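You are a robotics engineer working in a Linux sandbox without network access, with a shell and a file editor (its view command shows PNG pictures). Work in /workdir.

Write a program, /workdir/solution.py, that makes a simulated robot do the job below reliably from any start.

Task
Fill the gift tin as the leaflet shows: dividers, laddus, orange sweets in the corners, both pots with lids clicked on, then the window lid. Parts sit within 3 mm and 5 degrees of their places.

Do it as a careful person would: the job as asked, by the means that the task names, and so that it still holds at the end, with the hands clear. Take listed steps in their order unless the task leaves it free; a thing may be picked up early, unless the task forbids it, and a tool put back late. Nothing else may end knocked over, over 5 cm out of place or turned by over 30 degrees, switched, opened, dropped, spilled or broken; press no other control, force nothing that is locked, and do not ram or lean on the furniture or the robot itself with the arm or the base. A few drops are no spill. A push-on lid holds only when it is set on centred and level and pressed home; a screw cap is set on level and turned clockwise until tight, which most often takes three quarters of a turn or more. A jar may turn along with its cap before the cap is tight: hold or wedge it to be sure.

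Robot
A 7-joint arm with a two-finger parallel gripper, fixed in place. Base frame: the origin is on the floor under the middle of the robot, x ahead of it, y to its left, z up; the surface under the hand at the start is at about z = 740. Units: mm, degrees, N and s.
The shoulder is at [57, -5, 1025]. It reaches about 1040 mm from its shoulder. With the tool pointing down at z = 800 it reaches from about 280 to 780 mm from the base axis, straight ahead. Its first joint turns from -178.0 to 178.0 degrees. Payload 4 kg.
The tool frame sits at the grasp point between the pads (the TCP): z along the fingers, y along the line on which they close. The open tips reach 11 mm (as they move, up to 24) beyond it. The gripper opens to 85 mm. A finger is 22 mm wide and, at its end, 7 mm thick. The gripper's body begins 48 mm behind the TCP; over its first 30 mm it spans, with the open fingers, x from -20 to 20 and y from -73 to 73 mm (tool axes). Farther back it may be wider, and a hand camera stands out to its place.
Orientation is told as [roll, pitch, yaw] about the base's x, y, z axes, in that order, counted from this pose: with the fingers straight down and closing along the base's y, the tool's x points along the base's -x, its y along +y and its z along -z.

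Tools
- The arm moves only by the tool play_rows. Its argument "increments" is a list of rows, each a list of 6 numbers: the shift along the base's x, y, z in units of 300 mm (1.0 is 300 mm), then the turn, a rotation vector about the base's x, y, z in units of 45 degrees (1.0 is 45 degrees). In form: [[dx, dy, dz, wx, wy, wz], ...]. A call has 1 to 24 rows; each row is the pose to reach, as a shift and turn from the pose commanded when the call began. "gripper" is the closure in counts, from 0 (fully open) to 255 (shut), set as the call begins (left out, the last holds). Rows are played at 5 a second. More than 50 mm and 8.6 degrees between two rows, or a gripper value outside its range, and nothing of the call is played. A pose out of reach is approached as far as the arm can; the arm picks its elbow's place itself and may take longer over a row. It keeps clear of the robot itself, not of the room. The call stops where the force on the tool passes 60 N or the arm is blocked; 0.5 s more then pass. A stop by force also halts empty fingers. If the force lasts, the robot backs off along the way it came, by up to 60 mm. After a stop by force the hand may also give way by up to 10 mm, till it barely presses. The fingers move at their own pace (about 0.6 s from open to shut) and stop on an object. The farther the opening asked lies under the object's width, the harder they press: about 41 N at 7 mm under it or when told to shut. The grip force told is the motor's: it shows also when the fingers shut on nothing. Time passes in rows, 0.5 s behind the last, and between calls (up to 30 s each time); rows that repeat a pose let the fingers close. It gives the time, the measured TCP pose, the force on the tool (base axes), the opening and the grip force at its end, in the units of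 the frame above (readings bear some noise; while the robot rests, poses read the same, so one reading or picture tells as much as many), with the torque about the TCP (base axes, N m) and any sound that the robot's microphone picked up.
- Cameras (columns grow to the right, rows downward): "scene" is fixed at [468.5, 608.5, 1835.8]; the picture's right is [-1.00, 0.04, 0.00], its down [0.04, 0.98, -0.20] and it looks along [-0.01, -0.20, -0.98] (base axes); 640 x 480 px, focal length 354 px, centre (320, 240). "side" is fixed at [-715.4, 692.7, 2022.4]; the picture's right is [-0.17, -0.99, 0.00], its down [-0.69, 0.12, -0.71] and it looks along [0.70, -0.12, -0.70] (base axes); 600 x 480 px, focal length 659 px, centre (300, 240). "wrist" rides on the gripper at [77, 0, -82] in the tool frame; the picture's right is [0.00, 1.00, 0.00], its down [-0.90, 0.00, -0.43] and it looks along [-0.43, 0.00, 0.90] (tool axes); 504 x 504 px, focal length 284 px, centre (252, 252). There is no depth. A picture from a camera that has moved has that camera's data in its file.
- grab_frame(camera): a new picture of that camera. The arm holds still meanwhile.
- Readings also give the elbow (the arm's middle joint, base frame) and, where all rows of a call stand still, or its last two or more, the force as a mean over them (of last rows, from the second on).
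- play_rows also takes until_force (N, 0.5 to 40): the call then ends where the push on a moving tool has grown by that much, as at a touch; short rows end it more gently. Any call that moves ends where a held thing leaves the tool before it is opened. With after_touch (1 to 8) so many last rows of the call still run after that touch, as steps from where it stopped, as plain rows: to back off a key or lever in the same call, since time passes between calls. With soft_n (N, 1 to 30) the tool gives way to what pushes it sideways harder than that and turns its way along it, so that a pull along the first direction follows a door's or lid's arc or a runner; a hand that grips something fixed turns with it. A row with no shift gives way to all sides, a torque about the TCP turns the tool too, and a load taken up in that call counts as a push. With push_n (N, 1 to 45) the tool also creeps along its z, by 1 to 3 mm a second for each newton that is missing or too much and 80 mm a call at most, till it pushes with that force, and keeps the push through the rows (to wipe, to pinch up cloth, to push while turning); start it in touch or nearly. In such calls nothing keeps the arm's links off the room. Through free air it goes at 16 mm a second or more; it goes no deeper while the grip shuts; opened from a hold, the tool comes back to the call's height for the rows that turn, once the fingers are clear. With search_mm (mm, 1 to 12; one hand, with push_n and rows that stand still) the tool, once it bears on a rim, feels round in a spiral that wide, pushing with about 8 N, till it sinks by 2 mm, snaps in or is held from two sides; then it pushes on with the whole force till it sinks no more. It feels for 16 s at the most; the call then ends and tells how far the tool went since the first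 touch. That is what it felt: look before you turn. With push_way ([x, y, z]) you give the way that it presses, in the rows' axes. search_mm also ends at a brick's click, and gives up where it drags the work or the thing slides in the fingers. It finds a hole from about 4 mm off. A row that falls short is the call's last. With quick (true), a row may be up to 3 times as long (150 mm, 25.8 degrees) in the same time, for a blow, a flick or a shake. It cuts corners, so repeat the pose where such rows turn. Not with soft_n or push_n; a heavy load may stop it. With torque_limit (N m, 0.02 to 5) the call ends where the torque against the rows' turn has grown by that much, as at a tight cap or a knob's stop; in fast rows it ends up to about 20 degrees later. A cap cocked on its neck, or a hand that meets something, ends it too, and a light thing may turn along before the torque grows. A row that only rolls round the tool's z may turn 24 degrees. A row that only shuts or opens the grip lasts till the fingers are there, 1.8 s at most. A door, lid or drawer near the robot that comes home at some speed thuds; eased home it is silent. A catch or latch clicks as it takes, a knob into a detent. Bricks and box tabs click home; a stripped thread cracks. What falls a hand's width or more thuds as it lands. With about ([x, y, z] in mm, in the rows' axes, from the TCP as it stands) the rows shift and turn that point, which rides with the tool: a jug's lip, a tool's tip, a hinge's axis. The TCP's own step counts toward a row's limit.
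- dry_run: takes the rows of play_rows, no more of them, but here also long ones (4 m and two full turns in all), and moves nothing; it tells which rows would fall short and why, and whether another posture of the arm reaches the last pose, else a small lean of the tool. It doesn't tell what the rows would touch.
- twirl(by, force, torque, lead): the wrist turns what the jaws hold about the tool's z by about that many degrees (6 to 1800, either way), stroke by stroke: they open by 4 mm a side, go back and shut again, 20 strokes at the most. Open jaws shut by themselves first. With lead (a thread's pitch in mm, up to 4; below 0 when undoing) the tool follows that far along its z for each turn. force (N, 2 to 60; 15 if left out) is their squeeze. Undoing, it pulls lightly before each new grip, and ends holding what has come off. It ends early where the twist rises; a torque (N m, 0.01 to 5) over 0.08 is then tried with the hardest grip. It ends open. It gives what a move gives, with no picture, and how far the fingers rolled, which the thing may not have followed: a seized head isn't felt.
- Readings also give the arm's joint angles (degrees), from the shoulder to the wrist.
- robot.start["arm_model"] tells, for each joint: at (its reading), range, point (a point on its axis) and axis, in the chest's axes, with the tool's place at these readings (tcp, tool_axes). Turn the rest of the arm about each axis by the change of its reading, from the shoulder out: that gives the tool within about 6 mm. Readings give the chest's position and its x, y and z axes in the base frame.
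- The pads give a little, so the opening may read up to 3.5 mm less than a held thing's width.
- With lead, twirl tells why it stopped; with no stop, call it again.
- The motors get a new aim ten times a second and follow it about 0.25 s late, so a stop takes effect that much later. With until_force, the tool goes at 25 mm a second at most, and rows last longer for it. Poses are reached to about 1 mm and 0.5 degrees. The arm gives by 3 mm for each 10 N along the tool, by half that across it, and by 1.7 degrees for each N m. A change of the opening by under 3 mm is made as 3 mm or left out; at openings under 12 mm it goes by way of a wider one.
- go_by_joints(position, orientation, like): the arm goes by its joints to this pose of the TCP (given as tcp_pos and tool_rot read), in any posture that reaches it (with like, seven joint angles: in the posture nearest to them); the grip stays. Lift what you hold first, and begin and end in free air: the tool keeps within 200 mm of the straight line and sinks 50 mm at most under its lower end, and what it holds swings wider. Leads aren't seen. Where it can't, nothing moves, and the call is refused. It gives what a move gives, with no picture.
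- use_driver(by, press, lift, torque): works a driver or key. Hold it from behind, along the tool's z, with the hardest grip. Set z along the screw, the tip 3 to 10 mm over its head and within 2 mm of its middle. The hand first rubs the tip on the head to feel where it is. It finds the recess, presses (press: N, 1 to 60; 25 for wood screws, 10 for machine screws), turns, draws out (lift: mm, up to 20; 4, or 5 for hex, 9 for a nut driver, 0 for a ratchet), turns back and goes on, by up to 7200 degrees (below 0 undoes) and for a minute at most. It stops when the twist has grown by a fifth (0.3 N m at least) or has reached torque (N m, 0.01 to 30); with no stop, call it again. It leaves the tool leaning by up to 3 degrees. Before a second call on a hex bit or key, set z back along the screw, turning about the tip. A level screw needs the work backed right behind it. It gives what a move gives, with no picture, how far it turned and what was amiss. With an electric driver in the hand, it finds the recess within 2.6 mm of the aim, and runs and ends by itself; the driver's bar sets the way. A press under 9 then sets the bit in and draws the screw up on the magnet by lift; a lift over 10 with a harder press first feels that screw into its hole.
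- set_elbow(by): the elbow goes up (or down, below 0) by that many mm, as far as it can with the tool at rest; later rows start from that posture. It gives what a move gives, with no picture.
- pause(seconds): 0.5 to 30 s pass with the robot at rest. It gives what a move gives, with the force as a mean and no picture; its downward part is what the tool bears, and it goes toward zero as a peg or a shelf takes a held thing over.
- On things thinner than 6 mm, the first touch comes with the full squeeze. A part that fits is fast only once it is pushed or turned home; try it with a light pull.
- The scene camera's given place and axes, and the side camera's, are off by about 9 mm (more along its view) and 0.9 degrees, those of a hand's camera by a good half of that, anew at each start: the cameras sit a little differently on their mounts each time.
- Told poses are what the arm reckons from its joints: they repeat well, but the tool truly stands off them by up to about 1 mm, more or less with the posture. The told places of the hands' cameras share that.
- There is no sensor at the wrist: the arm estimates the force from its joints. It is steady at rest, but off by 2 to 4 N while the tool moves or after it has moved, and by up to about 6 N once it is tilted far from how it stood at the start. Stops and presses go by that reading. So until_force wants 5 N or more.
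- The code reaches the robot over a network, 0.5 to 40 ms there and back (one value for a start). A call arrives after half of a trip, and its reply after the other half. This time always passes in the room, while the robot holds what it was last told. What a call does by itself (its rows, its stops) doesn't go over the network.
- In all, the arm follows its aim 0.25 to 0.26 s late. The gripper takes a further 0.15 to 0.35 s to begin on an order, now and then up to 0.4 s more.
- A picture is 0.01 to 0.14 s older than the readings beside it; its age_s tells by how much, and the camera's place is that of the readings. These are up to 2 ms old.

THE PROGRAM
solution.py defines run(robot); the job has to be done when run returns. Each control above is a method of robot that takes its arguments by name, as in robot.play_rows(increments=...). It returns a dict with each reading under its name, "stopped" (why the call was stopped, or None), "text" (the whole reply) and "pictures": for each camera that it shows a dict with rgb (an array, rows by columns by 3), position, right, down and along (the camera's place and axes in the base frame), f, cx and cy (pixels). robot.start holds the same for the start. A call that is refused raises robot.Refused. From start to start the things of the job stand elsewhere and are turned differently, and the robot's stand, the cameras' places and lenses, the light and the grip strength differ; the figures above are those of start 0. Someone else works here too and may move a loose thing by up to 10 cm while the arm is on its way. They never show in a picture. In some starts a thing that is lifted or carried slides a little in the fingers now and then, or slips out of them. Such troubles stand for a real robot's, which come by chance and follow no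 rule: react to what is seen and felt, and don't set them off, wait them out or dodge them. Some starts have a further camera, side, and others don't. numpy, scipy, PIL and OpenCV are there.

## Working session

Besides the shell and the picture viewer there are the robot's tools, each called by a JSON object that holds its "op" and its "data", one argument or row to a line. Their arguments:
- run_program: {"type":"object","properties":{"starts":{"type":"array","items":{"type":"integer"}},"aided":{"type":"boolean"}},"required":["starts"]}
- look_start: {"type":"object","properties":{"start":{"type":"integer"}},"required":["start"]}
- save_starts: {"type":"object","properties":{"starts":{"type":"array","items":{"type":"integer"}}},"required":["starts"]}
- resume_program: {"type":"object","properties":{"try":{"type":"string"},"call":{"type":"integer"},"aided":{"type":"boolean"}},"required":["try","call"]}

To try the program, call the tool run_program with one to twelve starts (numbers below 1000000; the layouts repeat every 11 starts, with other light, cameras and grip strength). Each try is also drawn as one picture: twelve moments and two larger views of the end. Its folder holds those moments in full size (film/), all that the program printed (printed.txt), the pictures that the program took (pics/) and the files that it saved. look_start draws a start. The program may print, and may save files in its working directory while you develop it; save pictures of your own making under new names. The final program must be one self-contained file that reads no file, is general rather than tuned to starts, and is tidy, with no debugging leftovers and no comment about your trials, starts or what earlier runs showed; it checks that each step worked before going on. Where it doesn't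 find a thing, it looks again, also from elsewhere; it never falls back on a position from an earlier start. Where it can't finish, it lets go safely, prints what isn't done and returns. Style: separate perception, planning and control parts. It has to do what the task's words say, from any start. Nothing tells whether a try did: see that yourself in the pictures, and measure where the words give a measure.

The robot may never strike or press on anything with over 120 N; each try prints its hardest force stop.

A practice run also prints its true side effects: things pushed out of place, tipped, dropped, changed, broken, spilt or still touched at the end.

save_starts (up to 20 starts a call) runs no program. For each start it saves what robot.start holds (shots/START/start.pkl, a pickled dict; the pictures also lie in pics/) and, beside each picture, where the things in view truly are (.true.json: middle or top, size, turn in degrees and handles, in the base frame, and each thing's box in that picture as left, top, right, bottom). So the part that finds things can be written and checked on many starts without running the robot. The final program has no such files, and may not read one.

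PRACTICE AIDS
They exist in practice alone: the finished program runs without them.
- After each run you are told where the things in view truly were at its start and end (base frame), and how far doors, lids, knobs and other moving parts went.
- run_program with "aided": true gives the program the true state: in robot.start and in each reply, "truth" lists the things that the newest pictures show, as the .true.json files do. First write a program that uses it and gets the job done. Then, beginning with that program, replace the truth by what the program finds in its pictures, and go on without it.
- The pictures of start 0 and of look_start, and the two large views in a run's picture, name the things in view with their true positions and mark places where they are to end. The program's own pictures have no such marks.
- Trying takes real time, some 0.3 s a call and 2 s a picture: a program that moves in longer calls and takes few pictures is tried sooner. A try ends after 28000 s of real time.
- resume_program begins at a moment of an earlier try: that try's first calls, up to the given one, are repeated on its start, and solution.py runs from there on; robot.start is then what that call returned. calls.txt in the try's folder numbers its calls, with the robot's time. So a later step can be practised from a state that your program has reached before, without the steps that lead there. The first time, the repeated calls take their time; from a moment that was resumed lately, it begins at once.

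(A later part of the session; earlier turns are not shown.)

```bash
cd /workdir; cat src/00_header* src/10_geometry* src/20_parts* src/30_planning* src/31_grips*
```

```text
"""Fills the gift tin as its leaflet shows, with a 7-joint arm, a parallel gripper and cameras.

Lengths are in mm, angles in degrees and forces in N; poses are 4 x 4 matrices in the base frame.
"""

import itertools
import re
from dataclasses import dataclass, replace
from functools import cache, cached_property, partial

import cv2
import numpy as np
from scipy.optimize import least_squares
from scipy.spatial.transform import Rotation

# ----------------------------------------------------------------------------------------------
# Geometry
# ----------------------------------------------------------------------------------------------

X_AXIS, Y_AXIS, UP = np.eye(3)
TOOL_DOWN = np.diag([-1.0, 1.0, -1.0])


def turn(axis, degrees):
    return Rotation.from_euler(axis, degrees, degrees=True).as_matrix()


def frame(position=(0, 0, 0), rotation=None):
    """A 4 x 4 pose."""
    pose = np.eye(4)
    pose[:3, 3] = position
    if rotation is not None:
        pose[:3, :3] = rotation
    return pose


def level(x, y, z, yaw=0.0):
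    """The pose of a thing that stands upright."""
    return frame((x, y, z), turn("z", yaw))


def nudge(vector):
    """A pose from a shift (mm) and a rotation vector (degrees)."""
    return frame(vector[:3], Rotation.from_rotvec(vector[3:6], degrees=True).as_matrix())


def inverse(pose):
    return frame(-pose[:3, :3].T @ pose[:3, 3], pose[:3, :3].T)


def apply(pose, points):
    return np.asarray(points, float) @ pose[:3, :3].T + pose[:3, 3]


def shifted(pose, by):
    return frame(pose[:3, 3] + by, pose[:3, :3])


def raised(pose, height):
    return shifted(pose, UP * height)


def offset(start, goal):
    """Shift and rotation vector, in base axes, that lead from one pose to another."""
    spin = Rotation.from_matrix(goal[:3, :3] @ start[:3, :3].T).as_rotvec(degrees=True)
    return np.r_[goal[:3, 3] - start[:3, 3], spin]


def moved(pose, way):
    """The pose after a shift and a turn, both in base axes."""
    return frame(pose[:3, 3] + way[:3], nudge(way)[:3, :3] @ pose[:3, :3])


def wrap(angle, period=360.0):
    return (angle + period / 2) % period - period / 2


def bearing_of(vector):
    return np.degrees(np.arctan2(vector[1], vector[0]))


def yaw_of(pose):
    """Heading of a thing or of the tool, read from its y axis."""
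    return wrap(bearing_of(pose[:3, 1]) - 90)


def tilt_of(pose):
    return np.degrees(np.arccos(np.clip(pose[2, 2], -1, 1)))


def apart(a, b):
    """Horizontal distance of two poses."""
    return np.linalg.norm(a[:2, 3] - b[:2, 3])


def unit(vectors):
    vectors = np.asarray(vectors, float)
    return vectors / np.maximum(np.linalg.norm(vectors, axis=-1, keepdims=True), 1e-9)


def box_corners(xs, ys, zs):
    return np.array(list(itertools.product(xs, ys, zs)), float)


# ----------------------------------------------------------------------------------------------
# Sizes of the gripper and of the parts
# ----------------------------------------------------------------------------------------------

OPEN_GAP = 85.2
CAMERA_MOUNT = frame((76.9, 0, -81.5), turn("y", -25.5) @ turn("z", 90))

# A thing's frame stands in the middle of its foot, x along its length. Pairs are half sizes.
TABLE_HEIGHT = 740.0
TIN_INSIDE, TIN_OUTSIDE, RIM_HEIGHT, TIN_FLOOR, CELL_PITCH = (102.0, 76.55), (104.95, 79.5), 32.8, 9.6, 51.0
FRAME_HALF, FRAME_HEIGHT = (124.64, 99.15), 12.2
RACK_HALF, RACK_HEIGHT, RACK_FLOOR, RACK_SLOTS = (50.2, 65.9), 18.8, 12.0, (-54, -27, 0, 27, 54)
LID_HALF, LID_HEIGHT, WINDOW_HALF, RIBBON_HALF = (109.57, 83.98), 36.6, (88.39, 62.74), 7.17
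BOW_HALF, BOW_TOP, KNOB_TOP = (45.0, 9.0), 43.5, 55.0
LEAFLET_HALF, LEAFLET_DEPTH, LEAFLET_HEIGHT = 210.0, 150.0, 257.0
LEAFLET_FACE = box_corners((-LEAFLET_HALF, LEAFLET_HALF), (0, 1), [0]) @ [X_AXIS, (0, LEAFLET_DEPTH, LEAFLET_HEIGHT), UP]
DIVIDER_THICKNESS, DIVIDER_HEIGHT, TRAY_FLOOR = 3.0, 20.0, 4.0


def lies_in(tin, pose):
    return bool(np.all(np.abs((inverse(tin) @ pose)[:2, 3]) < TIN_OUTSIDE))


def tip_reach(gap):
    """How far the finger tips stand beyond the TCP at this opening."""
    return float(np.interp(gap, (8.4, 25.1, 45.2, 65.4, OPEN_GAP), (24.2, 23.8, 21.7, 17.7, 11.2)))


def gripper_solids(gap):
    """Convex pieces, in the tool frame, that together enclose the fingers and the palm."""
    tip, solids = tip_reach(gap), [box_corners((-38, 20), (-38, 38), (-78, -49))]
    for side in (-1, 1):
        solids.append(box_corners((-11, 11), side * (gap / 2 + np.array([0, 7.0])), (tip - 38, tip)))
        knuckle = box_corners((-14, 14), side * (gap / 2 + np.array([1, 21.0])), [tip - 36])
        back = box_corners((-8, 8), side * (gap / 2 + np.array([7, 11.0])), [tip - 6])
        root = box_corners((-19, 19), side * np.array([8.0, 50 + gap / 4]), [-72])
        solids += [np.vstack([back, knuckle]), np.vstack([knuckle, root])]
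    return solids


# ----------------------------------------------------------------------------------------------
# Planning: obstacles, reach and routes. The hand's heading is the side on which its camera rides;
# a lean points the fingers that way, a roll points them sideways.
# ----------------------------------------------------------------------------------------------

WRIST_BEHIND_TCP, WRIST_REACH, HEADING_RANGE = 309.4, 712.0, 135.0
CARRY_HEIGHT = 62.0


def hand_rotation(heading, lean=0.0, roll=0.0):
    return turn("z", heading) @ turn("x", roll) @ turn("y", -lean) @ np.diag([1.0, -1.0, -1.0])


def heading_of(tool):
    return wrap(yaw_of(tool) + 180)


def lean_of(tool):
    return np.degrees(np.arctan2(tool[2, 0], -tool[2, 2]))


def roll_of(tool):
    return np.degrees(np.arctan2(-tool[2, 1], np.hypot(*tool[:2, 1])))


def backed(tool, distance):
    """The pose drawn back along the pads, as steeply as may be."""
    return shifted(tool, distance * unit(UP - tool[2, 1] * tool[:3, 1]))


@cache
def finger_points(gap):
    """Points on both fingers, in the tool frame."""
    points = []
    for back, thickness in ((0, 7.3), (3, 8.1), (6, 9), (10, 11), (14, 13), (19, 15), (24, 17), (36, 21)):
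        across = gap / 2 + np.linspace(0, thickness, 4)
        points.append(box_corners(span(11, 2.75), np.r_[across, -across], [tip_reach(gap) - back]))
    return np.vstack(points)


@cache
def hand_points(gap):
    """Points on the fingers, their links, the palm, the hand camera and the wrist, in the tool frame."""
    tip = tip_reach(gap)
    joints = [(14, gap / 2 + 21, tip - 36), (15, gap / 2 + 31, tip - 51), (16, 64 + gap / 12, -63 - gap / 3.6), (25, 42, -105)]
    links = [box_corners(np.linspace(-x, x, 8), (-y, y), [z])
             for start, end in itertools.pairwise(joints) for x, y, z in np.linspace(start, end, 11)]
    return np.vstack([finger_points(gap), *links, box_corners((-20, 0, 20), span(40, 4), (-48, -63, -78)),
                      box_corners((55, 80, 105), (-26, 0, 26), (-68, -115)),
                      box_corners((20, 90), (-46, 0, 46), (-130, -190, -260)),
                      lathe([(46, z) for z in range(-105, -261, -25)])])


@dataclass
class Obstacle:
    """Something that stands on the table: a box, a cylinder, or a board that rises along its y."""

    pose: np.ndarray
    half: tuple
    height: float
    is_round: bool = False
    slope: float = None

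    def depth(self, points, margin):
        """How far the deepest of the points that come within the margin lies under its top."""
        x, y, z = apply(inverse(self.pose), points[points[:, 2] < self.pose[2, 3] + self.height]).T
        if self.is_round:
            within = np.hypot(x, y) < self.half[0] + margin
        else:
            within = np.hypot(np.maximum(np.abs(x) - self.half[0], 0),
                              np.maximum(np.abs(y) - self.half[1], 0)) < margin
        height = self.height
        if self.slope:
            height = np.minimum(height, (y + self.half[1] + margin) * self.slope)
        return np.max(height - z, where=within, initial=0.0)


def obstacles_of(kind, pose):
    if tilt_of(pose) > 5 and kind is not WINDOW_LID:
        ground = level(*middle_of(kind, pose)[:2], 0, bearing_of(pose[:3, 0]))
        points = apply(inverse(ground) @ pose, hull_of(kind))
        return [Obstacle(ground, np.abs(points[:, :2]).max(0) + 2, points[:, 2].max() + 1)]
    if kind is TIN:
        return tin_obstacles(pose)
    if kind is LEAFLET:
        return [Obstacle(pose @ level(0, 110, 0), (LEAFLET_HALF, 110), LEAFLET_HEIGHT,
                         slope=LEAFLET_HEIGHT / LEAFLET_DEPTH)]
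    if kind is WINDOW_LID:
        return [Obstacle(pose, LID_HALF, LID_HEIGHT + 1), Obstacle(pose, BOW_HALF, BOW_TOP)]
    if kind is POT:
        return [Obstacle(pose, (21.5, 21.5), kind.height, True)]
    if kind is POT_LID:
        return [Obstacle(pose, (23, 23), kind.height, True)]
    if kind in SWEETS:
        return [Obstacle(pose, kind.half, 28, True), Obstacle(pose, (15, 15), kind.height, True)]
    return [Obstacle(pose, kind.half, kind.height, kind.is_round)]


def tin_obstacles(tin):
    """The floor and the four walls of the tin, and the frame round it."""
    (a, b), (c, d) = TIN_INSIDE, TIN_OUTSIDE
    obstacles = [Obstacle(tin, TIN_INSIDE, TIN_FLOOR)]
    for s in (1, -1):
        obstacles += [Obstacle(tin @ level(s * (a + c) / 2, 0, 0), ((c - a) / 2, d), RIM_HEIGHT),
                      Obstacle(tin @ level(0, s * (b + d) / 2, 0), (c, (d - b) / 2), RIM_HEIGHT),
                      Obstacle(tin @ level(s * (FRAME_HALF[0] - 10), 0, 0), (10, FRAME_HALF[1]), FRAME_HEIGHT),
                      Obstacle(tin @ level(0, s * (FRAME_HALF[1] - 10), 0), (FRAME_HALF[0], 10), FRAME_HEIGHT)]
    return obstacles


def intrusion(points, obstacles, margin):
    """How far these points have to rise to be clear of the obstacles."""
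    return max((obstacle.depth(points, margin) for obstacle in obstacles), default=0.0)


class Reach:
    """Where the arm can hold its tool, and the ways between such poses."""

    def __init__(self, start):
        points = np.array(start["arm_model"]["point"])
        self.shoulder = np.array(start["chest position"]) + np.r_[points[0, :2], points[1, 2]]

    def polar(self, point):
        way = point[:2] - self.shoulder[:2]
        return np.linalg.norm(way), bearing_of(way)

    def point(self, radius, bearing, height):
        return np.r_[self.shoulder[:2], height] + turn("z", bearing)[:, 0] * radius

    def twist(self, tool):
        """The hand's heading, counted from straight away from the shoulder."""
        return wrap(heading_of(tool) - self.polar(tool[:3, 3])[1])

    def stretch(self, tool):
        return np.linalg.norm(tool[:3, 3] - WRIST_BEHIND_TCP * tool[:3, 2] - self.shoulder)

    def allows(self, *tools, most_twist=HEADING_RANGE):
        return all(260 < self.stretch(t) < WRIST_REACH and abs(self.twist(t)) < most_twist for t in tools)

    def route(self, start, goal, last_joint, is_clear):
        """Poses on an arc round the shoulder, drawn in where reach or an obstacle asks for it."""
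        first, last = (np.r_[self.polar(t[:3, 3]), t[2, 3], self.twist(t), lean_of(t), roll_of(t)]
                       for t in (start, goal))
        first[3] = last_joint + wrap(first[3] - last_joint)
        change = last - first
        length = np.linalg.norm(goal[:3, 3] - start[:3, 3])
        count = int(max(length / 36, np.linalg.norm([change[1] + change[3], *change[4:]]) / 6.3)) + 1
        poses = []
        for share in np.arange(1, count) / count:
            radius, bearing, height, twist, *tilt = first + change * (0.8 * share + 0.1 - 0.1 * np.cos(np.pi * share))
            for inward in np.arange(0, 200, 5):
                pose = frame(self.point(radius - inward, bearing, height), hand_rotation(bearing + twist, *tilt))
                if self.stretch(pose) < WRIST_REACH + 5 and is_clear(pose):
                    break
            poses.append(pose)
        return poses + [goal]
# ----------------------------------------------------------------------------------------------
# Planning: places in the tin, grips and view points
# ----------------------------------------------------------------------------------------------

HOVER, POT_LID_SEAT, WINDOW_LID_SEAT = 60.0, 26.6, 18.2


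def cells(columns, rows):
    return [level(column * CELL_PITCH, row * CELL_PITCH, TIN_FLOOR) for column in columns for row in rows]


# The steps in the order of the leaflet, each with its places in the tin's frame.
PLACES = {
    LONG_DIVIDER: cells([0], (0.5, -0.5)),
    SHORT_DIVIDER: [place @ level(0, 0, 0, 90) for place in cells((0, 1, -1), [0])],
    POT: cells((0.5, -0.5), [0]),
    POT_LID: [raised(place, POT_LID_SEAT) for place in cells((0.5, -0.5), [0])],
    LADDU: cells((0.5, -0.5), (1, -1)) + cells((1.5, -1.5), [0]),
    ORANGE: cells((1.5, -1.5), (1, -1)),
    WINDOW_LID: [level(0, 0, WINDOW_LID_SEAT)],
}


@dataclass(frozen=True)
class Handling:
    """How a kind of part is held."""

    width: float        # between the pads
    approach: float     # opening on the way down
    squeeze: float      # opening asked while it is held
    release: float      # opening for letting go
    tips: float         # height of the finger tips over its foot
    higher: float       # how much higher they may take it
    over: float = 30.0  # how far over its place it halts for a look
    drop: float = 0.0   # how far over its place it may be let go
    ahead: float = 0.0  # how far ahead of its middle it is taken


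HANDLING = {
    LONG_DIVIDER: Handling(3, 16, 0, 12, 9, 6, ahead=16),
    SHORT_DIVIDER: Handling(3, 16, 0, 12, 9, 6, ahead=-5),
    POT: Handling(39.7, 54, 33, 45, 19, 9, over=41, drop=5),
    POT_LID: Handling(41.2, 56, 33, 48, 1.5, 2),
    LADDU: Handling(36.5, 52, 28, 41, 19.5, 1.5, over=41, drop=9),
    ORANGE: Handling(36.5, 52, 28, 41, 19.5, 1.5, over=41, drop=9),
    WINDOW_LID: Handling(26, 50, 0, 42, LID_HEIGHT + 3, 6, over=39),
}


def grip_pose(kind, thing, heading, lean):
    """The tool's pose for holding a thing that stands upright."""
    handling, rotation = HANDLING[kind], hand_rotation(heading, lean)
    tipped = np.sin(np.radians(lean))
    tips = thing[:3, 3] + turn("z", heading) @ (handling.ahead + 12 * tipped, 0, handling.tips + 11 * tipped)
    return frame(tips - rotation[:, 2] * tip_reach(handling.width), rotation)


def rise_to_clear(tool, gaps, obstacles, margin=1.2):
    """How far the hand has to rise so that its fingers can move between two openings."""
    points = apply(tool, np.vstack([hand_points(max(gaps)), finger_points(min(gaps))]))
    return intrusion(points - UP * margin, obstacles, margin)


def is_near(thing, place):
    """Whether a thing stands so near its place that it only has to be shifted."""
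    return np.linalg.norm(thing[:3, 3] - place[:3, 3]) < 9 and abs(wrap(yaw_of(thing) - yaw_of(place))) < 5


@dataclass
class Grip:
    """A way to take a part."""

    cost: float
    tool: np.ndarray
    thing: np.ndarray   # the part's pose once the fingers have shut on it
    handling: Handling
    rise: float = 0.0   # how much higher the fingers have to stay
    spin: float = 0.0   # by how much the part is to end turned in its place

    def tool_at(self, place):
        """The tool's pose that brings the held part to a place."""
        return place @ inverse(self.thing) @ raised(self.tool, self.rise)


def standing_grips(kind, thing):
    """Grips from above, along the thing's own axis."""
    if kind is WINDOW_LID:
        turns = [(side + skew, abs(skew)) for side in range(0, 360, 90) for skew in range(-24, 25, 4)]
    else:
        turns = [(side, 0) for side in range(0, 360, 15 if kind.is_round else 180)]
    return [Grip(0.4 * lean + cost, thing @ grip_pose(kind, np.eye(4), side, lean), thing, HANDLING[kind])
            for lean in range(0, 64, 3) for side, cost in turns]


def with_room(reach, grip, around, most_twist=HEADING_RANGE):
    """The grip with the rise that its fingers need; None if it is out of reach or there is no room."""
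    if not reach.allows(grip.tool, backed(grip.tool, HOVER), most_twist=most_twist):
        return None
    rolled, rise = abs(grip.tool[2, 1]), 0.0
    for back in (0, 9, 18, 30, 45) if rolled > 0.1 else [0]:
        rise = max(rise, rise_to_clear(backed(grip.tool, back), (grip.handling.approach, grip.handling.width), around))
        if rise > grip.handling.higher or rise * rolled > 1.5:
            return None
    return replace(grip, cost=grip.cost + 2 * rise + abs(reach.twist(grip.tool)) / 90, rise=rise)


def plan_transfer(reach, kind, grips, place, around_thing, around_place):
    """The best of these grips for setting a part in its place; None if none will do."""
    handling, best = HANDLING[kind], None
    for grip in sorted(grips, key=lambda grip: grip.cost):
        if best and grip.cost > best.cost:
            break
        grip = with_room(reach, grip, around_thing)
        if grip is None:
            continue
        for spin in [0] if is_near(grip.thing, place) else range(0, 360, 15 if kind.is_round else 180):
            tool = grip.tool_at(place @ level(0, 0, 0, spin))
            cost = grip.cost + abs(reach.twist(tool) - 15) / 90 + (4 if spin and kind.is_round else 0)
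            if (best and cost > best.cost) or not reach.allows(tool, raised(tool, HOVER)):
                continue
            drop = rise_to_clear(tool, (handling.release, handling.width), around_place)
            if drop <= handling.drop and not (best and cost + drop > best.cost):
                best = replace(grip, cost=cost + drop, spin=spin)
    return best


def plan_centring(reach, kind, thing, place, around):
    """The tool's pose and opening for shutting the fingers on a round part so that it slides to its place."""
    handling, miss, best = HANDLING[kind], offset(place, thing)[:3], (np.inf, None, None)
    for lean, heading in itertools.product(range(0, 40, 6), range(0, 360, 15)):
        tool = grip_pose(kind, place, yaw_of(place) + heading, lean)
        pushed, left = abs(miss @ tool[:3, 1]), abs(miss @ np.cross(UP, tool[:3, 1]))
        gap = handling.width + 2 * pushed + 4
        cost = left + 0.03 * lean + abs(reach.twist(tool)) / 400
        if cost < best[0] and reach.allows(tool, raised(tool, HOVER)):
            rise = rise_to_clear(tool, (gap, handling.width), around)
            if rise < handling.higher + 6 and cost + 0.1 * rise < best[0]:
                best = cost + 0.1 * rise, raised(tool, rise), gap
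    return best[1:]


def view_pose(reach, mount, target, distance, heading, is_clear, least_lean=10):
    """A tool pose from which the hand camera sees the target, clear of the fingers."""
    sight = mount[:3, :3] @ unit([0, -0.18, 1])
    for shorter, lean in itertools.product((1, 0.8, 0.6), range(least_lean, 66, 3)):
        rotation = hand_rotation(heading, lean)
        tool = frame(target - rotation @ (mount[:3, 3] + sight * distance / shorter), rotation)
        if reach.allows(tool) and is_clear(tool):
            return tool
    return None
```

```bash
cd /workdir; cat src/32_rescue* src/40_control*
```

```text
# ----------------------------------------------------------------------------------------------
# Planning: getting hold of a tumbled part. A round one or the window lid is stood on the bare
# table. A flat divider is laid across a corner of the tin, where its faces can be taken.
# ----------------------------------------------------------------------------------------------

LEAN_RANGE, RESCUE_TWIST = (-10, 70), 165
BY_EDGES = Handling(DIVIDER_HEIGHT, 32, 12, 28, -2, 5)


def righting_lean(rotation, thing):
    """The lean at which a hand that took the thing with this rotation holds it most upright."""
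    x, _, z = rotation.T @ thing[:3, 2]
    return float(np.clip(np.degrees(np.arctan2(x, -z)), *LEAN_RANGE))


def round_grips(kind, thing):
    """Grips across a round part's axis. Those with a tight opening need it drawn between the fingers first."""
    wide = replace(HANDLING[kind], higher=11)
    tight = replace(wide, approach=wide.width + 3.5)
    shifts = [np.array([x, y, 0]) for x in span(6, 3) for y in span(6, 1.5) if np.hypot(x, y) < 7]
    grips = []
    for heading, lean in itertools.product(range(0, 360, 10), range(-24, 61, 12)):
        rotation = hand_rotation(heading, lean)
        if abs(rotation[:, 1] @ thing[:3, 2]) > 0.3:
            continue
        left = tilt_of(hand_rotation(0, righting_lean(rotation, thing)) @ rotation.T @ thing[:3, :3])
        cost = 0.3 * left + max(left - 18, 0) + 0.1 * abs(lean)
        tool = frame(middle_of(kind, thing) + rotation[:, 2] * (5 - tip_reach(wide.width)), rotation)
        grips.append(Grip(cost, tool, thing, wide))
        for shift in shifts:
            ahead, aside = (turn("z", heading) * shift).T[:2]
            grips.append(Grip(cost + 3 + 0.5 * np.linalg.norm(shift), shifted(tool, ahead + aside),
                              shifted(thing, aside), tight))
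    return grips


def face_grips(kind, thing):
    """Grips on a divider's faces; askew ones turn it about its foot as the fingers shut."""
    grips = []
    for skew, along, side, lean in itertools.product(span(30, 10), span(kind.half[0] - 16, 5), (0, 180), (0, 12, 24)):
        turned = thing @ frame(rotation=turn("x", skew))
        tool = turned @ grip_pose(kind, level(along, 0, 0), side, lean)
        if abs(roll_of(tool)) < 65 and tool[2, 2] < 0:
            handling = replace(HANDLING[kind], approach=20 + 0.4 * abs(skew))
            cost = 0.3 * abs(skew) + 0.2 * abs(roll_of(tool)) + 0.05 * abs(along) + 0.4 * lean
            grips.append(Grip(cost, tool, turned, handling))
    return grips


def edge_grips(kind, thing):
    """Grips on the long edges of a divider that lies flat."""
    length, across = thing[:3, 0], thing[:3, 2]
    if abs(across[2]) < 0.2:
        across = unit(np.cross(UP, length)) * np.sign(np.cross(UP, length) @ across)
    rotation = np.c_[length, np.cross(across, length), across]
    thing = frame(middle_of(kind, thing) - across * DIVIDER_HEIGHT / 2, rotation)
    face = thing @ frame(UP * DIVIDER_HEIGHT / 2, turn("x", -90 * np.sign(thing[2, 1])))
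    grips = []
    for along, side, lean in itertools.product(span(kind.half[0] - 6, 5), (0, 180), range(0, 37, 6)):
        hand = hand_rotation(side, lean)
        tips = np.array([along, 0, BY_EDGES.tips - DIVIDER_THICKNESS / 2 + 11 * np.sin(np.radians(lean))])
        tool = face @ frame(tips - hand[:, 2] * tip_reach(BY_EDGES.width), hand)
        grips.append(Grip(0.1 * abs(along) + 0.4 * lean, tool, thing, BY_EDGES))
    return grips if abs(across[2]) < 0.7 else []


def shunning(grips, tried):
    """The grips, with those dearer that are like one that has been tried."""
    def repeats(grip):
        return sum(np.all(np.abs(offset(grip.tool, tool)) < (30, 30, 30, 8, 8, 8)) for tool in tried)

    return [replace(grip, cost=grip.cost + 10 * repeats(grip)) for grip in grips]


def plan_lift(reach, grips, around):
    """The best of these grips; None if none will do."""
    best = None
    for grip in sorted(grips, key=lambda grip: grip.cost):
        if best and grip.cost > best.cost:
            break
        grip = with_room(reach, grip, around, RESCUE_TWIST)
        if grip and not (best and grip.cost > best.cost):
            best = grip
    return best


def corner_rests(kind, tin, face_up):
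    """Poses of a divider that lies across a corner of the tin, with its top toward the corner."""
    for corner in box_corners((1, -1), (1, -1), [0]):
        outward, normal = unit(corner), UP * face_up
        foot = corner * (*TIN_OUTSIDE, 0) - 46 * outward + UP * (RIM_HEIGHT + DIVIDER_THICKNESS / 2)
        for side in (1, -1):
            yield tin @ frame(foot, np.c_[np.cross(normal, outward), normal, outward]) @ level(side * 15, 0, 0)


def table_rests(reach, kind, grip, table):
    """Poses on the table in which the held part stands as upright as may be, the handiest first."""
    lean, rests = righting_lean(grip.tool[:3, :3], grip.thing), []
    for radius, bearing, twist in itertools.product(range(340, 900, 30), span(100, 4), span(90, 30)):
        rotation = hand_rotation(bearing + twist, lean) @ grip.tool[:3, :3].T @ grip.thing[:3, :3]
        rest = frame(reach.point(radius, bearing, table), rotation)
        rest = raised(rest, table - apply(rest, hull_of(kind))[:, 2].min())
        tool = grip.tool_at(rest)
        if reach.allows(tool, raised(tool, HOVER)):
            rests.append((apart(rest, grip.thing) + 3 * abs(reach.stretch(tool) - 560) + abs(twist) * (1 + lean / 5), rest))
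    return [rest for _, rest in sorted(rests, key=lambda entry: entry[0])]
# ----------------------------------------------------------------------------------------------
# Control
# ----------------------------------------------------------------------------------------------

ROW_UNITS, ROWS_PER_CALL, ROW_TURN = np.repeat([300.0, 45.0], 3), 24, 8.0
DOWN, GIVE_PER_NEWTON = [0.0, 0.0, -1.0], 0.3


class Mishap(Exception):
    """A step went wrong; it may be tried again."""


class DeadEnd(Exception):
    """The job can't be finished."""


class Arm:
    """The robot's moves and its latest readings."""

    def __init__(self, robot):
        self.robot = robot
        self.asked_gap = OPEN_GAP
        self.clicks = 0
        self._note(robot.start)
        self.aim = self.pose

    def _note(self, reply):
        rotation = Rotation.from_euler("xyz", reply["tool_rot"], degrees=True).as_matrix()
        self.pose = frame(reply["tcp_pos"], rotation @ TOOL_DOWN)
        self.joints, self.gap = reply["joint angles"], reply["finger_gap"]
        self.force, self.stopped = np.array(reply["contact_force"]), reply["stopped"]
        self.clicks += bool(re.search(r"heard:.*(snap|click)", reply["text"]))

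    def _play(self, poses, **options):
        """Plays rows. They count from the commanded pose, of which aim is the running estimate."""
        rows = [(offset(self.aim, pose) / ROW_UNITS).tolist() for pose in poses]
        closure = int(np.clip(round(255 * (1 - self.asked_gap / OPEN_GAP)), 0, 255))
        try:
            self._note(self.robot.play_rows(increments=rows, gripper=closure, **options))
        except self.robot.Refused as refusal:
            raise Mishap(f"a move was refused ({refusal})") from refusal
        miss = offset(poses[-1], self.pose)
        self.aim = moved(poses[-1], np.where(np.abs(miss) < 1.3, 0.3 * miss, miss))

    def _follow(self, waypoints, step, **options):
        poses = []
        for start, goal in zip([self.aim] + waypoints, waypoints):
            way = offset(start, goal)
            count = int(max(np.linalg.norm(way[:3]) / step, np.linalg.norm(way[3:]) / min(ROW_TURN, step))) + 1
            poses += [moved(start, way * (i + 1) / count) for i in range(count)]
        while poses:
            first = offset(self.aim, poses[0])
            if np.linalg.norm(first[3:]) > 30 or np.linalg.norm(first[:3]) > 120:
                raise Mishap("the arm fell behind its way")
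            if np.linalg.norm(first[:3]) > 49 or np.linalg.norm(first[3:]) > 8.5:
                poses.insert(0, moved(self.aim, first / 2))
                continue
            self._play(poses[:ROWS_PER_CALL], **options)
            poses = [] if self.stopped else poses[ROWS_PER_CALL:]

    def move(self, waypoints, step=45.0, gap=None):
        """Goes through the waypoints in free air, in rows of at most step mm."""
        self.asked_gap = self.asked_gap if gap is None else gap
        for way in (waypoints, waypoints[-1:]):
            self._follow(way, step)
            if self.stopped:
                raise Mishap(self.stopped)
            if np.abs(offset(self.pose, waypoints[-1])).max() < 2:
                return

    def rest(self, seconds=0.5):
        self._note(self.robot.pause(seconds=seconds))

    def grip(self, gap):
        """Sets the opening and waits for the fingers."""
        self.asked_gap = gap
        self._play([self.aim] * 3)

    def feel(self, goal, force=6.0, step=1.5):
        """Creeps toward the goal till it touches something; tells how far above the goal it ends."""
        self._follow([goal], step, until_force=force)
        return self.pose[2, 3] - goal[2, 3]

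    def wiggle(self, goal, radius):
        """Sinks to the goal in two small circles, so that a part that bears on an edge slips past it."""
        above = self.aim[2, 3] - goal[2, 3]
        poses = [moved(goal, np.r_[turn("z", 45 * row)[:2, 0] * radius, above * max(1 - row / 8, 0),
                                   0, 0, 0.3 * radius * np.sin(row * np.pi / 8)]) for row in range(1, 17)]
        self._play(poses + [goal])
        if self.stopped:
            raise Mishap(self.stopped)
        self.aim = goal

    def press(self, force):
        """Pushes straight down; the arm's sideways give is made up for afterwards."""
        start = self.pose
        self._play([self.aim] * 6, push_n=force, push_way=DOWN)
        self._play([shifted(self.aim, offset(self.pose, start)[:3] * (1, 1, 0))] * 3, push_n=force, push_way=DOWN)

    def back_off(self, height):
        """Takes a push off and rises by that height."""
        goal = raised(self.pose, height)
        for _ in range(5):
            self._follow([raised(goal, GIVE_PER_NEWTON * max(self.force[2] - 3, 0))], 5)
            if self.pose[2, 3] > goal[2, 3] - 1:
                return
```

```bash
cd /workdir; cat src/50_bench*
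```

```text
# ----------------------------------------------------------------------------------------------
# The job: getting about, looking, and keeping track of the parts
# ----------------------------------------------------------------------------------------------

@dataclass(eq=False)
class Part:
    """A part, where it was last seen, and the number of its place once it sits there."""

    kind: Kind
    pose: np.ndarray
    place: int = None
    clicked: bool = False
    tumbled: bool = False
    put_off: int = 0


class Bench:
    """What is known about the things on the table, and the hand's ways among them."""

    def __init__(self, robot):
        self.arm = Arm(robot)
        self.eyes = Eyes(robot, self.arm)
        self.reach = Reach(robot.start)
        self.table, self.tray_yaw = TABLE_HEIGHT, 0.0
        self.fixtures, self.parts, self.missed_at = {}, [], []
        self.tin_in_doubt = False
        self.load = np.zeros((0, 3))

    @property
    def tin(self):
        return self.fixtures[TIN]

    def loose(self, kind):
        return [part for part in self.parts if part.kind is kind and part.place is None]

    def lacks(self, kind):
        return sum(part.kind is kind for part in self.parts) < len(PLACES[kind])

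    def known(self):
        return [(part.kind, part.pose) for part in self.parts]

    def forget(self, part):
        self.parts.remove(part)
        self.missed_at.append(part.pose)

    def obstacles(self, near, but=()):
        things = list(self.fixtures.items()) + [(p.kind, p.pose) for p in self.parts if p not in but]
        return [obstacle for kind, pose in things if kind is LEAFLET or apart(pose, near) < 300
                for obstacle in obstacles_of(kind, pose)]

    # Getting about

    def clears_leaflet(self, tool, margin=20):
        if LEAFLET not in self.fixtures:
            return True
        points = apply(tool, np.vstack([hand_points(self.arm.asked_gap), self.load]))
        return intrusion(points, obstacles_of(LEAFLET, self.fixtures[LEAFLET]), margin) == 0

    def lifted(self, tool):
        """The pose, raised if need be till the hand and its load pass over everything."""
        lowest = apply(tool, np.vstack([finger_points(0), hand_points(OPEN_GAP), self.load]))[:, 2].min()
        return raised(tool, max(0.0, self.table + CARRY_HEIGHT - lowest))

    def travel(self, goal, gap=None):
        """Goes up, across and down to the goal; the opening changes once the hand is up."""
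        arm, above = self.arm, self.lifted(goal)
        if self.lifted(arm.aim)[2, 3] > arm.aim[2, 3] + 6:
            arm.move([raised(arm.aim, 6), self.lifted(arm.aim)], 15)
        route = self.reach.route(arm.aim, above, arm.joints[6], self.clears_leaflet)
        if goal[2, 3] < above[2, 3] - 1:
            route += [moved(above, offset(above, goal) * share) for share in (0.3, 0.6, 0.85, 1)]
        arm.move(route, 20 if len(self.load) else 45, gap)

    def look(self, target, distance, twist=0.0, least_lean=10):
        """A picture from the hand camera, with the fingers open, of what stands at a pose."""
        middle = raised(target, 20)[:3, 3]
        tool = view_pose(self.reach, self.eyes.mount, middle, distance, self.reach.polar(middle)[1] + twist,
                         lambda pose: self.clears_leaflet(pose, 35), least_lean)
        if tool is None:
            raise Mishap("no view point is within reach")
        self.travel(self.lifted(tool), OPEN_GAP)
        return self.without_leaflet(self.eyes.wrist())

    def without_leaflet(self, view):
        """The view less the leaflet, on which the parts are printed."""
        if LEAFLET in self.fixtures:
            view.hide(apply(self.fixtures[LEAFLET], LEAFLET_FACE))
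        return view

    def park(self, bearing=0.0):
        """Draws the hand in, out of the fixed cameras' way."""
        self.travel(frame(self.reach.point(330, bearing, self.table + 300), hand_rotation(bearing)), OPEN_GAP)

    # Finding

    def overviews(self):
        """Pictures from the fixed cameras, with the hand parked here and there."""
        for bearing in (0, -40, 35):
            self.park(bearing)
            for name in self.eyes.fixed_cameras:
                yield self.without_leaflet(self.eyes.fixed(name))

    def survey(self):
        """Finds the tin and the leaflet, calibrates the hand camera and counts the parts."""
        for view in self.overviews():
            found = {kind: spot(kind, view, self.reach.shoulder, 1200, self.table) for kind in (TIN, LEAFLET)}
            self.fixtures.update({kind: poses[0] for kind, poses in found.items() if poses})
            if len(self.fixtures) == len(found) and self.calibrate():
                break
        else:
            raise DeadEnd("the tin or the leaflet wasn't found")
        self.without_leaflet(view)
        for kind in PLACES:
            for hint in self.hints(kind, view):
                if self.lacks(kind):
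                    self.parts += [Part(*found) for found in self.scan(kind, hint)[1]]
        on_tray = [part for part in self.parts if part.kind in (POT,) + SWEETS]
        if len(on_tray) > 3:
            rows = row_direction([part.pose for part in on_tray])
            self.tray_yaw = yaw_of(self.tin) + wrap(rows - yaw_of(self.tin), 180)
        for part in self.parts:
            if part.kind.is_round:
                part.pose = level(*part.pose[:3, 3], self.tray_yaw)

    def calibrate(self):
        """Measures the hand camera's true place together with the tin; tells whether that worked."""
        views = [self.look(self.tin, 230, twist, lean) for twist, lean in ((0, 12), (-90, 8), (90, 8))]
        self.eyes.mount_error = mount_from_gripper(views[0]).x
        for view in views:
            view.camera = view.tool @ self.eyes.mount
        for rough in spot(TIN, views[0], self.tin[:3, 3], 200, self.table)[:1]:
            rough, _ = refine(tin_outline, views[:1], rough, (9, 9, 1, FIXED, FIXED, 3), (8, 4, 2),
                              [span(8, 1), span(8, 1), [0], [0], [0], span(3, 1)])
            self.eyes.mount_error, tin, fit = mount_and_tin(views, self.eyes.mount_error, rough)
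            if fit.share > 0.7:
                self.fixtures[TIN], self.table = tin, tin[2, 3]
                return True
        return False

    def measure_tin(self, view):
        """Updates the tin's pose from a close view."""
        tin, fit = refine(rim_outline, [view], self.tin, (1, 1, FIXED, FIXED, FIXED, 0.4), (6, 3, 2))
        if fit.share > 0.5:
            self.fixtures[TIN] = level(*tin[:2, 3], self.tin[2, 3], yaw_of(tin))
        elif fit.visible > 20 and fit.share < 0.3:
            self.tin_in_doubt = True
            raise Mishap("the tin isn't where it was")

    def find_tin(self):
        """Looks for the tin again; what sits in it has gone along."""
        tin = find_box(TIN, self.look(self.tin, 300), self.tin[:3, 3], 200, self.table)
        if tin is None:
            raise Mishap("the tin wasn't found")
        tin = level(*tin[:3, 3], yaw_of(self.tin) + wrap(yaw_of(tin) - yaw_of(self.tin), 180))
        for part in self.parts:
            if lies_in(self.tin, part.pose):
                part.pose = tin @ inverse(self.tin) @ part.pose
        self.fixtures[TIN], self.tin_in_doubt = tin, False

    def hints(self, kind, view):
        """Places at which a fixed camera shows something like an upright part of this kind."""
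        for pose in spot(RACK if kind in DIVIDERS else kind, view, self.reach.shoulder, 1100, self.table, 0.4):
            if not any(part.kind.is_round and apart(part.pose, pose) < 30 for part in self.parts):
                yield pose

    def strays(self, kind, view, middle, reach):
        return spot_strays(kind, view, middle, reach, self.table, self.known())

    def scan(self, kind, target):
        """Looks round a place. Gives the view, and the upright parts in it that weren't known."""
        try:
            view = self.look(target, 230 if kind in DIVIDERS else 280)
        except Mishap as mishap:
            print(f"Can't look there: {mishap}.")
            return None, []
        found = []
        if kind in DIVIDERS:
            rack = find_box(RACK, view, target[:3, 3], 200, self.table)
            if rack is not None:
                self.fixtures[RACK] = rack
                found += find_dividers(view, rack)
        if kind is WINDOW_LID:
            found.append((kind, find_box(kind, view, target[:3, 3], 200, self.table)))
        if not kind.is_round:
            found += [(kind, confirm(kind, view, self.tin @ place, SEATED[kind])) for place in PLACES[kind]]
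        return view, self.update(found + self.round_parts(view, target, 180))

    def round_parts(self, view, middle, reach):
        return [(kind, level(*pose[:3, 3], self.tray_yaw)) for kind in ROUND_KINDS
                for pose in find_round(kind, view, middle[:3, 3], reach, self.table, self.tin)]

    def update(self, found):
        """Updates the loose parts that are among these kinds and poses; gives back the rest."""
        new = []
        for kind, pose in (entry for entry in found if entry[1] is not None):
            same = [part for part in self.parts if part.kind is kind and apart(part.pose, pose) < 20]
            if same and same[0].place is None and not same[0].tumbled:
                same[0].pose = pose
            if not same and not any(other is kind and apart(pose, at) < 20 for other, at in new):
                new.append((kind, pose))
        return new

    def examine(self, kind, rough):
        """Looks from three sides at what may be a stray part, and enters it if it is one."""
        distance = 175 if kind.is_round else 210 if kind in DIVIDERS else 280
        middle = level(*middle_of(kind, rough)[:2], self.table)
        outward = turn("z", self.reach.polar(middle[:3, 3])[1])
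        try:
            views = [self.look(shifted(middle, outward @ aside), distance, least_lean=16)
                     for aside in ((-32, 68, 0), (52, 0, 0), (-32, -68, 0))]
        except Mishap as mishap:
            print(f"Can't look there: {mishap}.")
            return
        pose = measure_stray(kind, views, rough, self.known(), self.table)
        if pose is not None:
            self.parts.append(Part(kind, pose, tumbled=tilt_of(pose) > 0.1))

    def search(self, kind, target):
        """Looks round a place for parts that have been moved or have fallen."""
        view, new = self.scan(kind, target)
        if view is None:
            return
        for other, pose in new:
            self.examine(other, pose)
        for pose in self.strays(kind, view, target[:3, 3], 180):
            if self.lacks(kind):
                self.examine(kind, pose)

    def places_to_search(self, kind):
        """What the fixed cameras hint at, then the whole table."""
        for view in self.overviews():
            yield from itertools.islice(self.hints(kind, view), 3)
            yield from self.strays(kind, view, self.reach.shoulder, 1100)
        top, bearing = self.eyes.fixed(), self.reach.polar(self.tin[:3, 3])[1]
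        for radius, aside in itertools.product((620, 860, 400), (0, 22, 44, 66, -22, -44, -66)):
            point = self.reach.point(radius, bearing + aside, self.table)
            if top.shows(top.project(point), top.clear):
                yield frame(point)

    def find(self, kind):
        """The loose parts of this kind, after a look wherever something has gone astray."""
        if self.tin_in_doubt:
            self.find_tin()
        while self.missed_at:
            self.search(kind, self.missed_at.pop())
        targets = self.places_to_search(kind)
        while not self.loose(kind):
            target = next(targets, None)
            if target is None:
                raise DeadEnd(f"no {kind.name} was found")
            self.search(kind, target)
        return self.loose(kind)

    def bare_rest(self, kind, grip):
        """A pose on a bare patch of the table in which to set down what this grip takes."""
        spare = np.vstack([circle(radius, 0, 8) for radius in ((30, 60, 90) if kind.is_round else [30])])
        rests = table_rests(self.reach, kind, grip, self.table)
        for view in self.overviews():
            for rest in rests:
                ground = apply(rest, hull_of(kind)[::9, None]) * (1, 1, 0) + UP * self.table + spare
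                if (view.sample(view.mask("table"), view.project(ground)).mean() > 0.99
                        and rise_to_clear(grip.tool_at(rest), [OPEN_GAP], self.obstacles(rest), 15) == 0):
                    return rest
        raise Mishap("there is no room to set it down")
```

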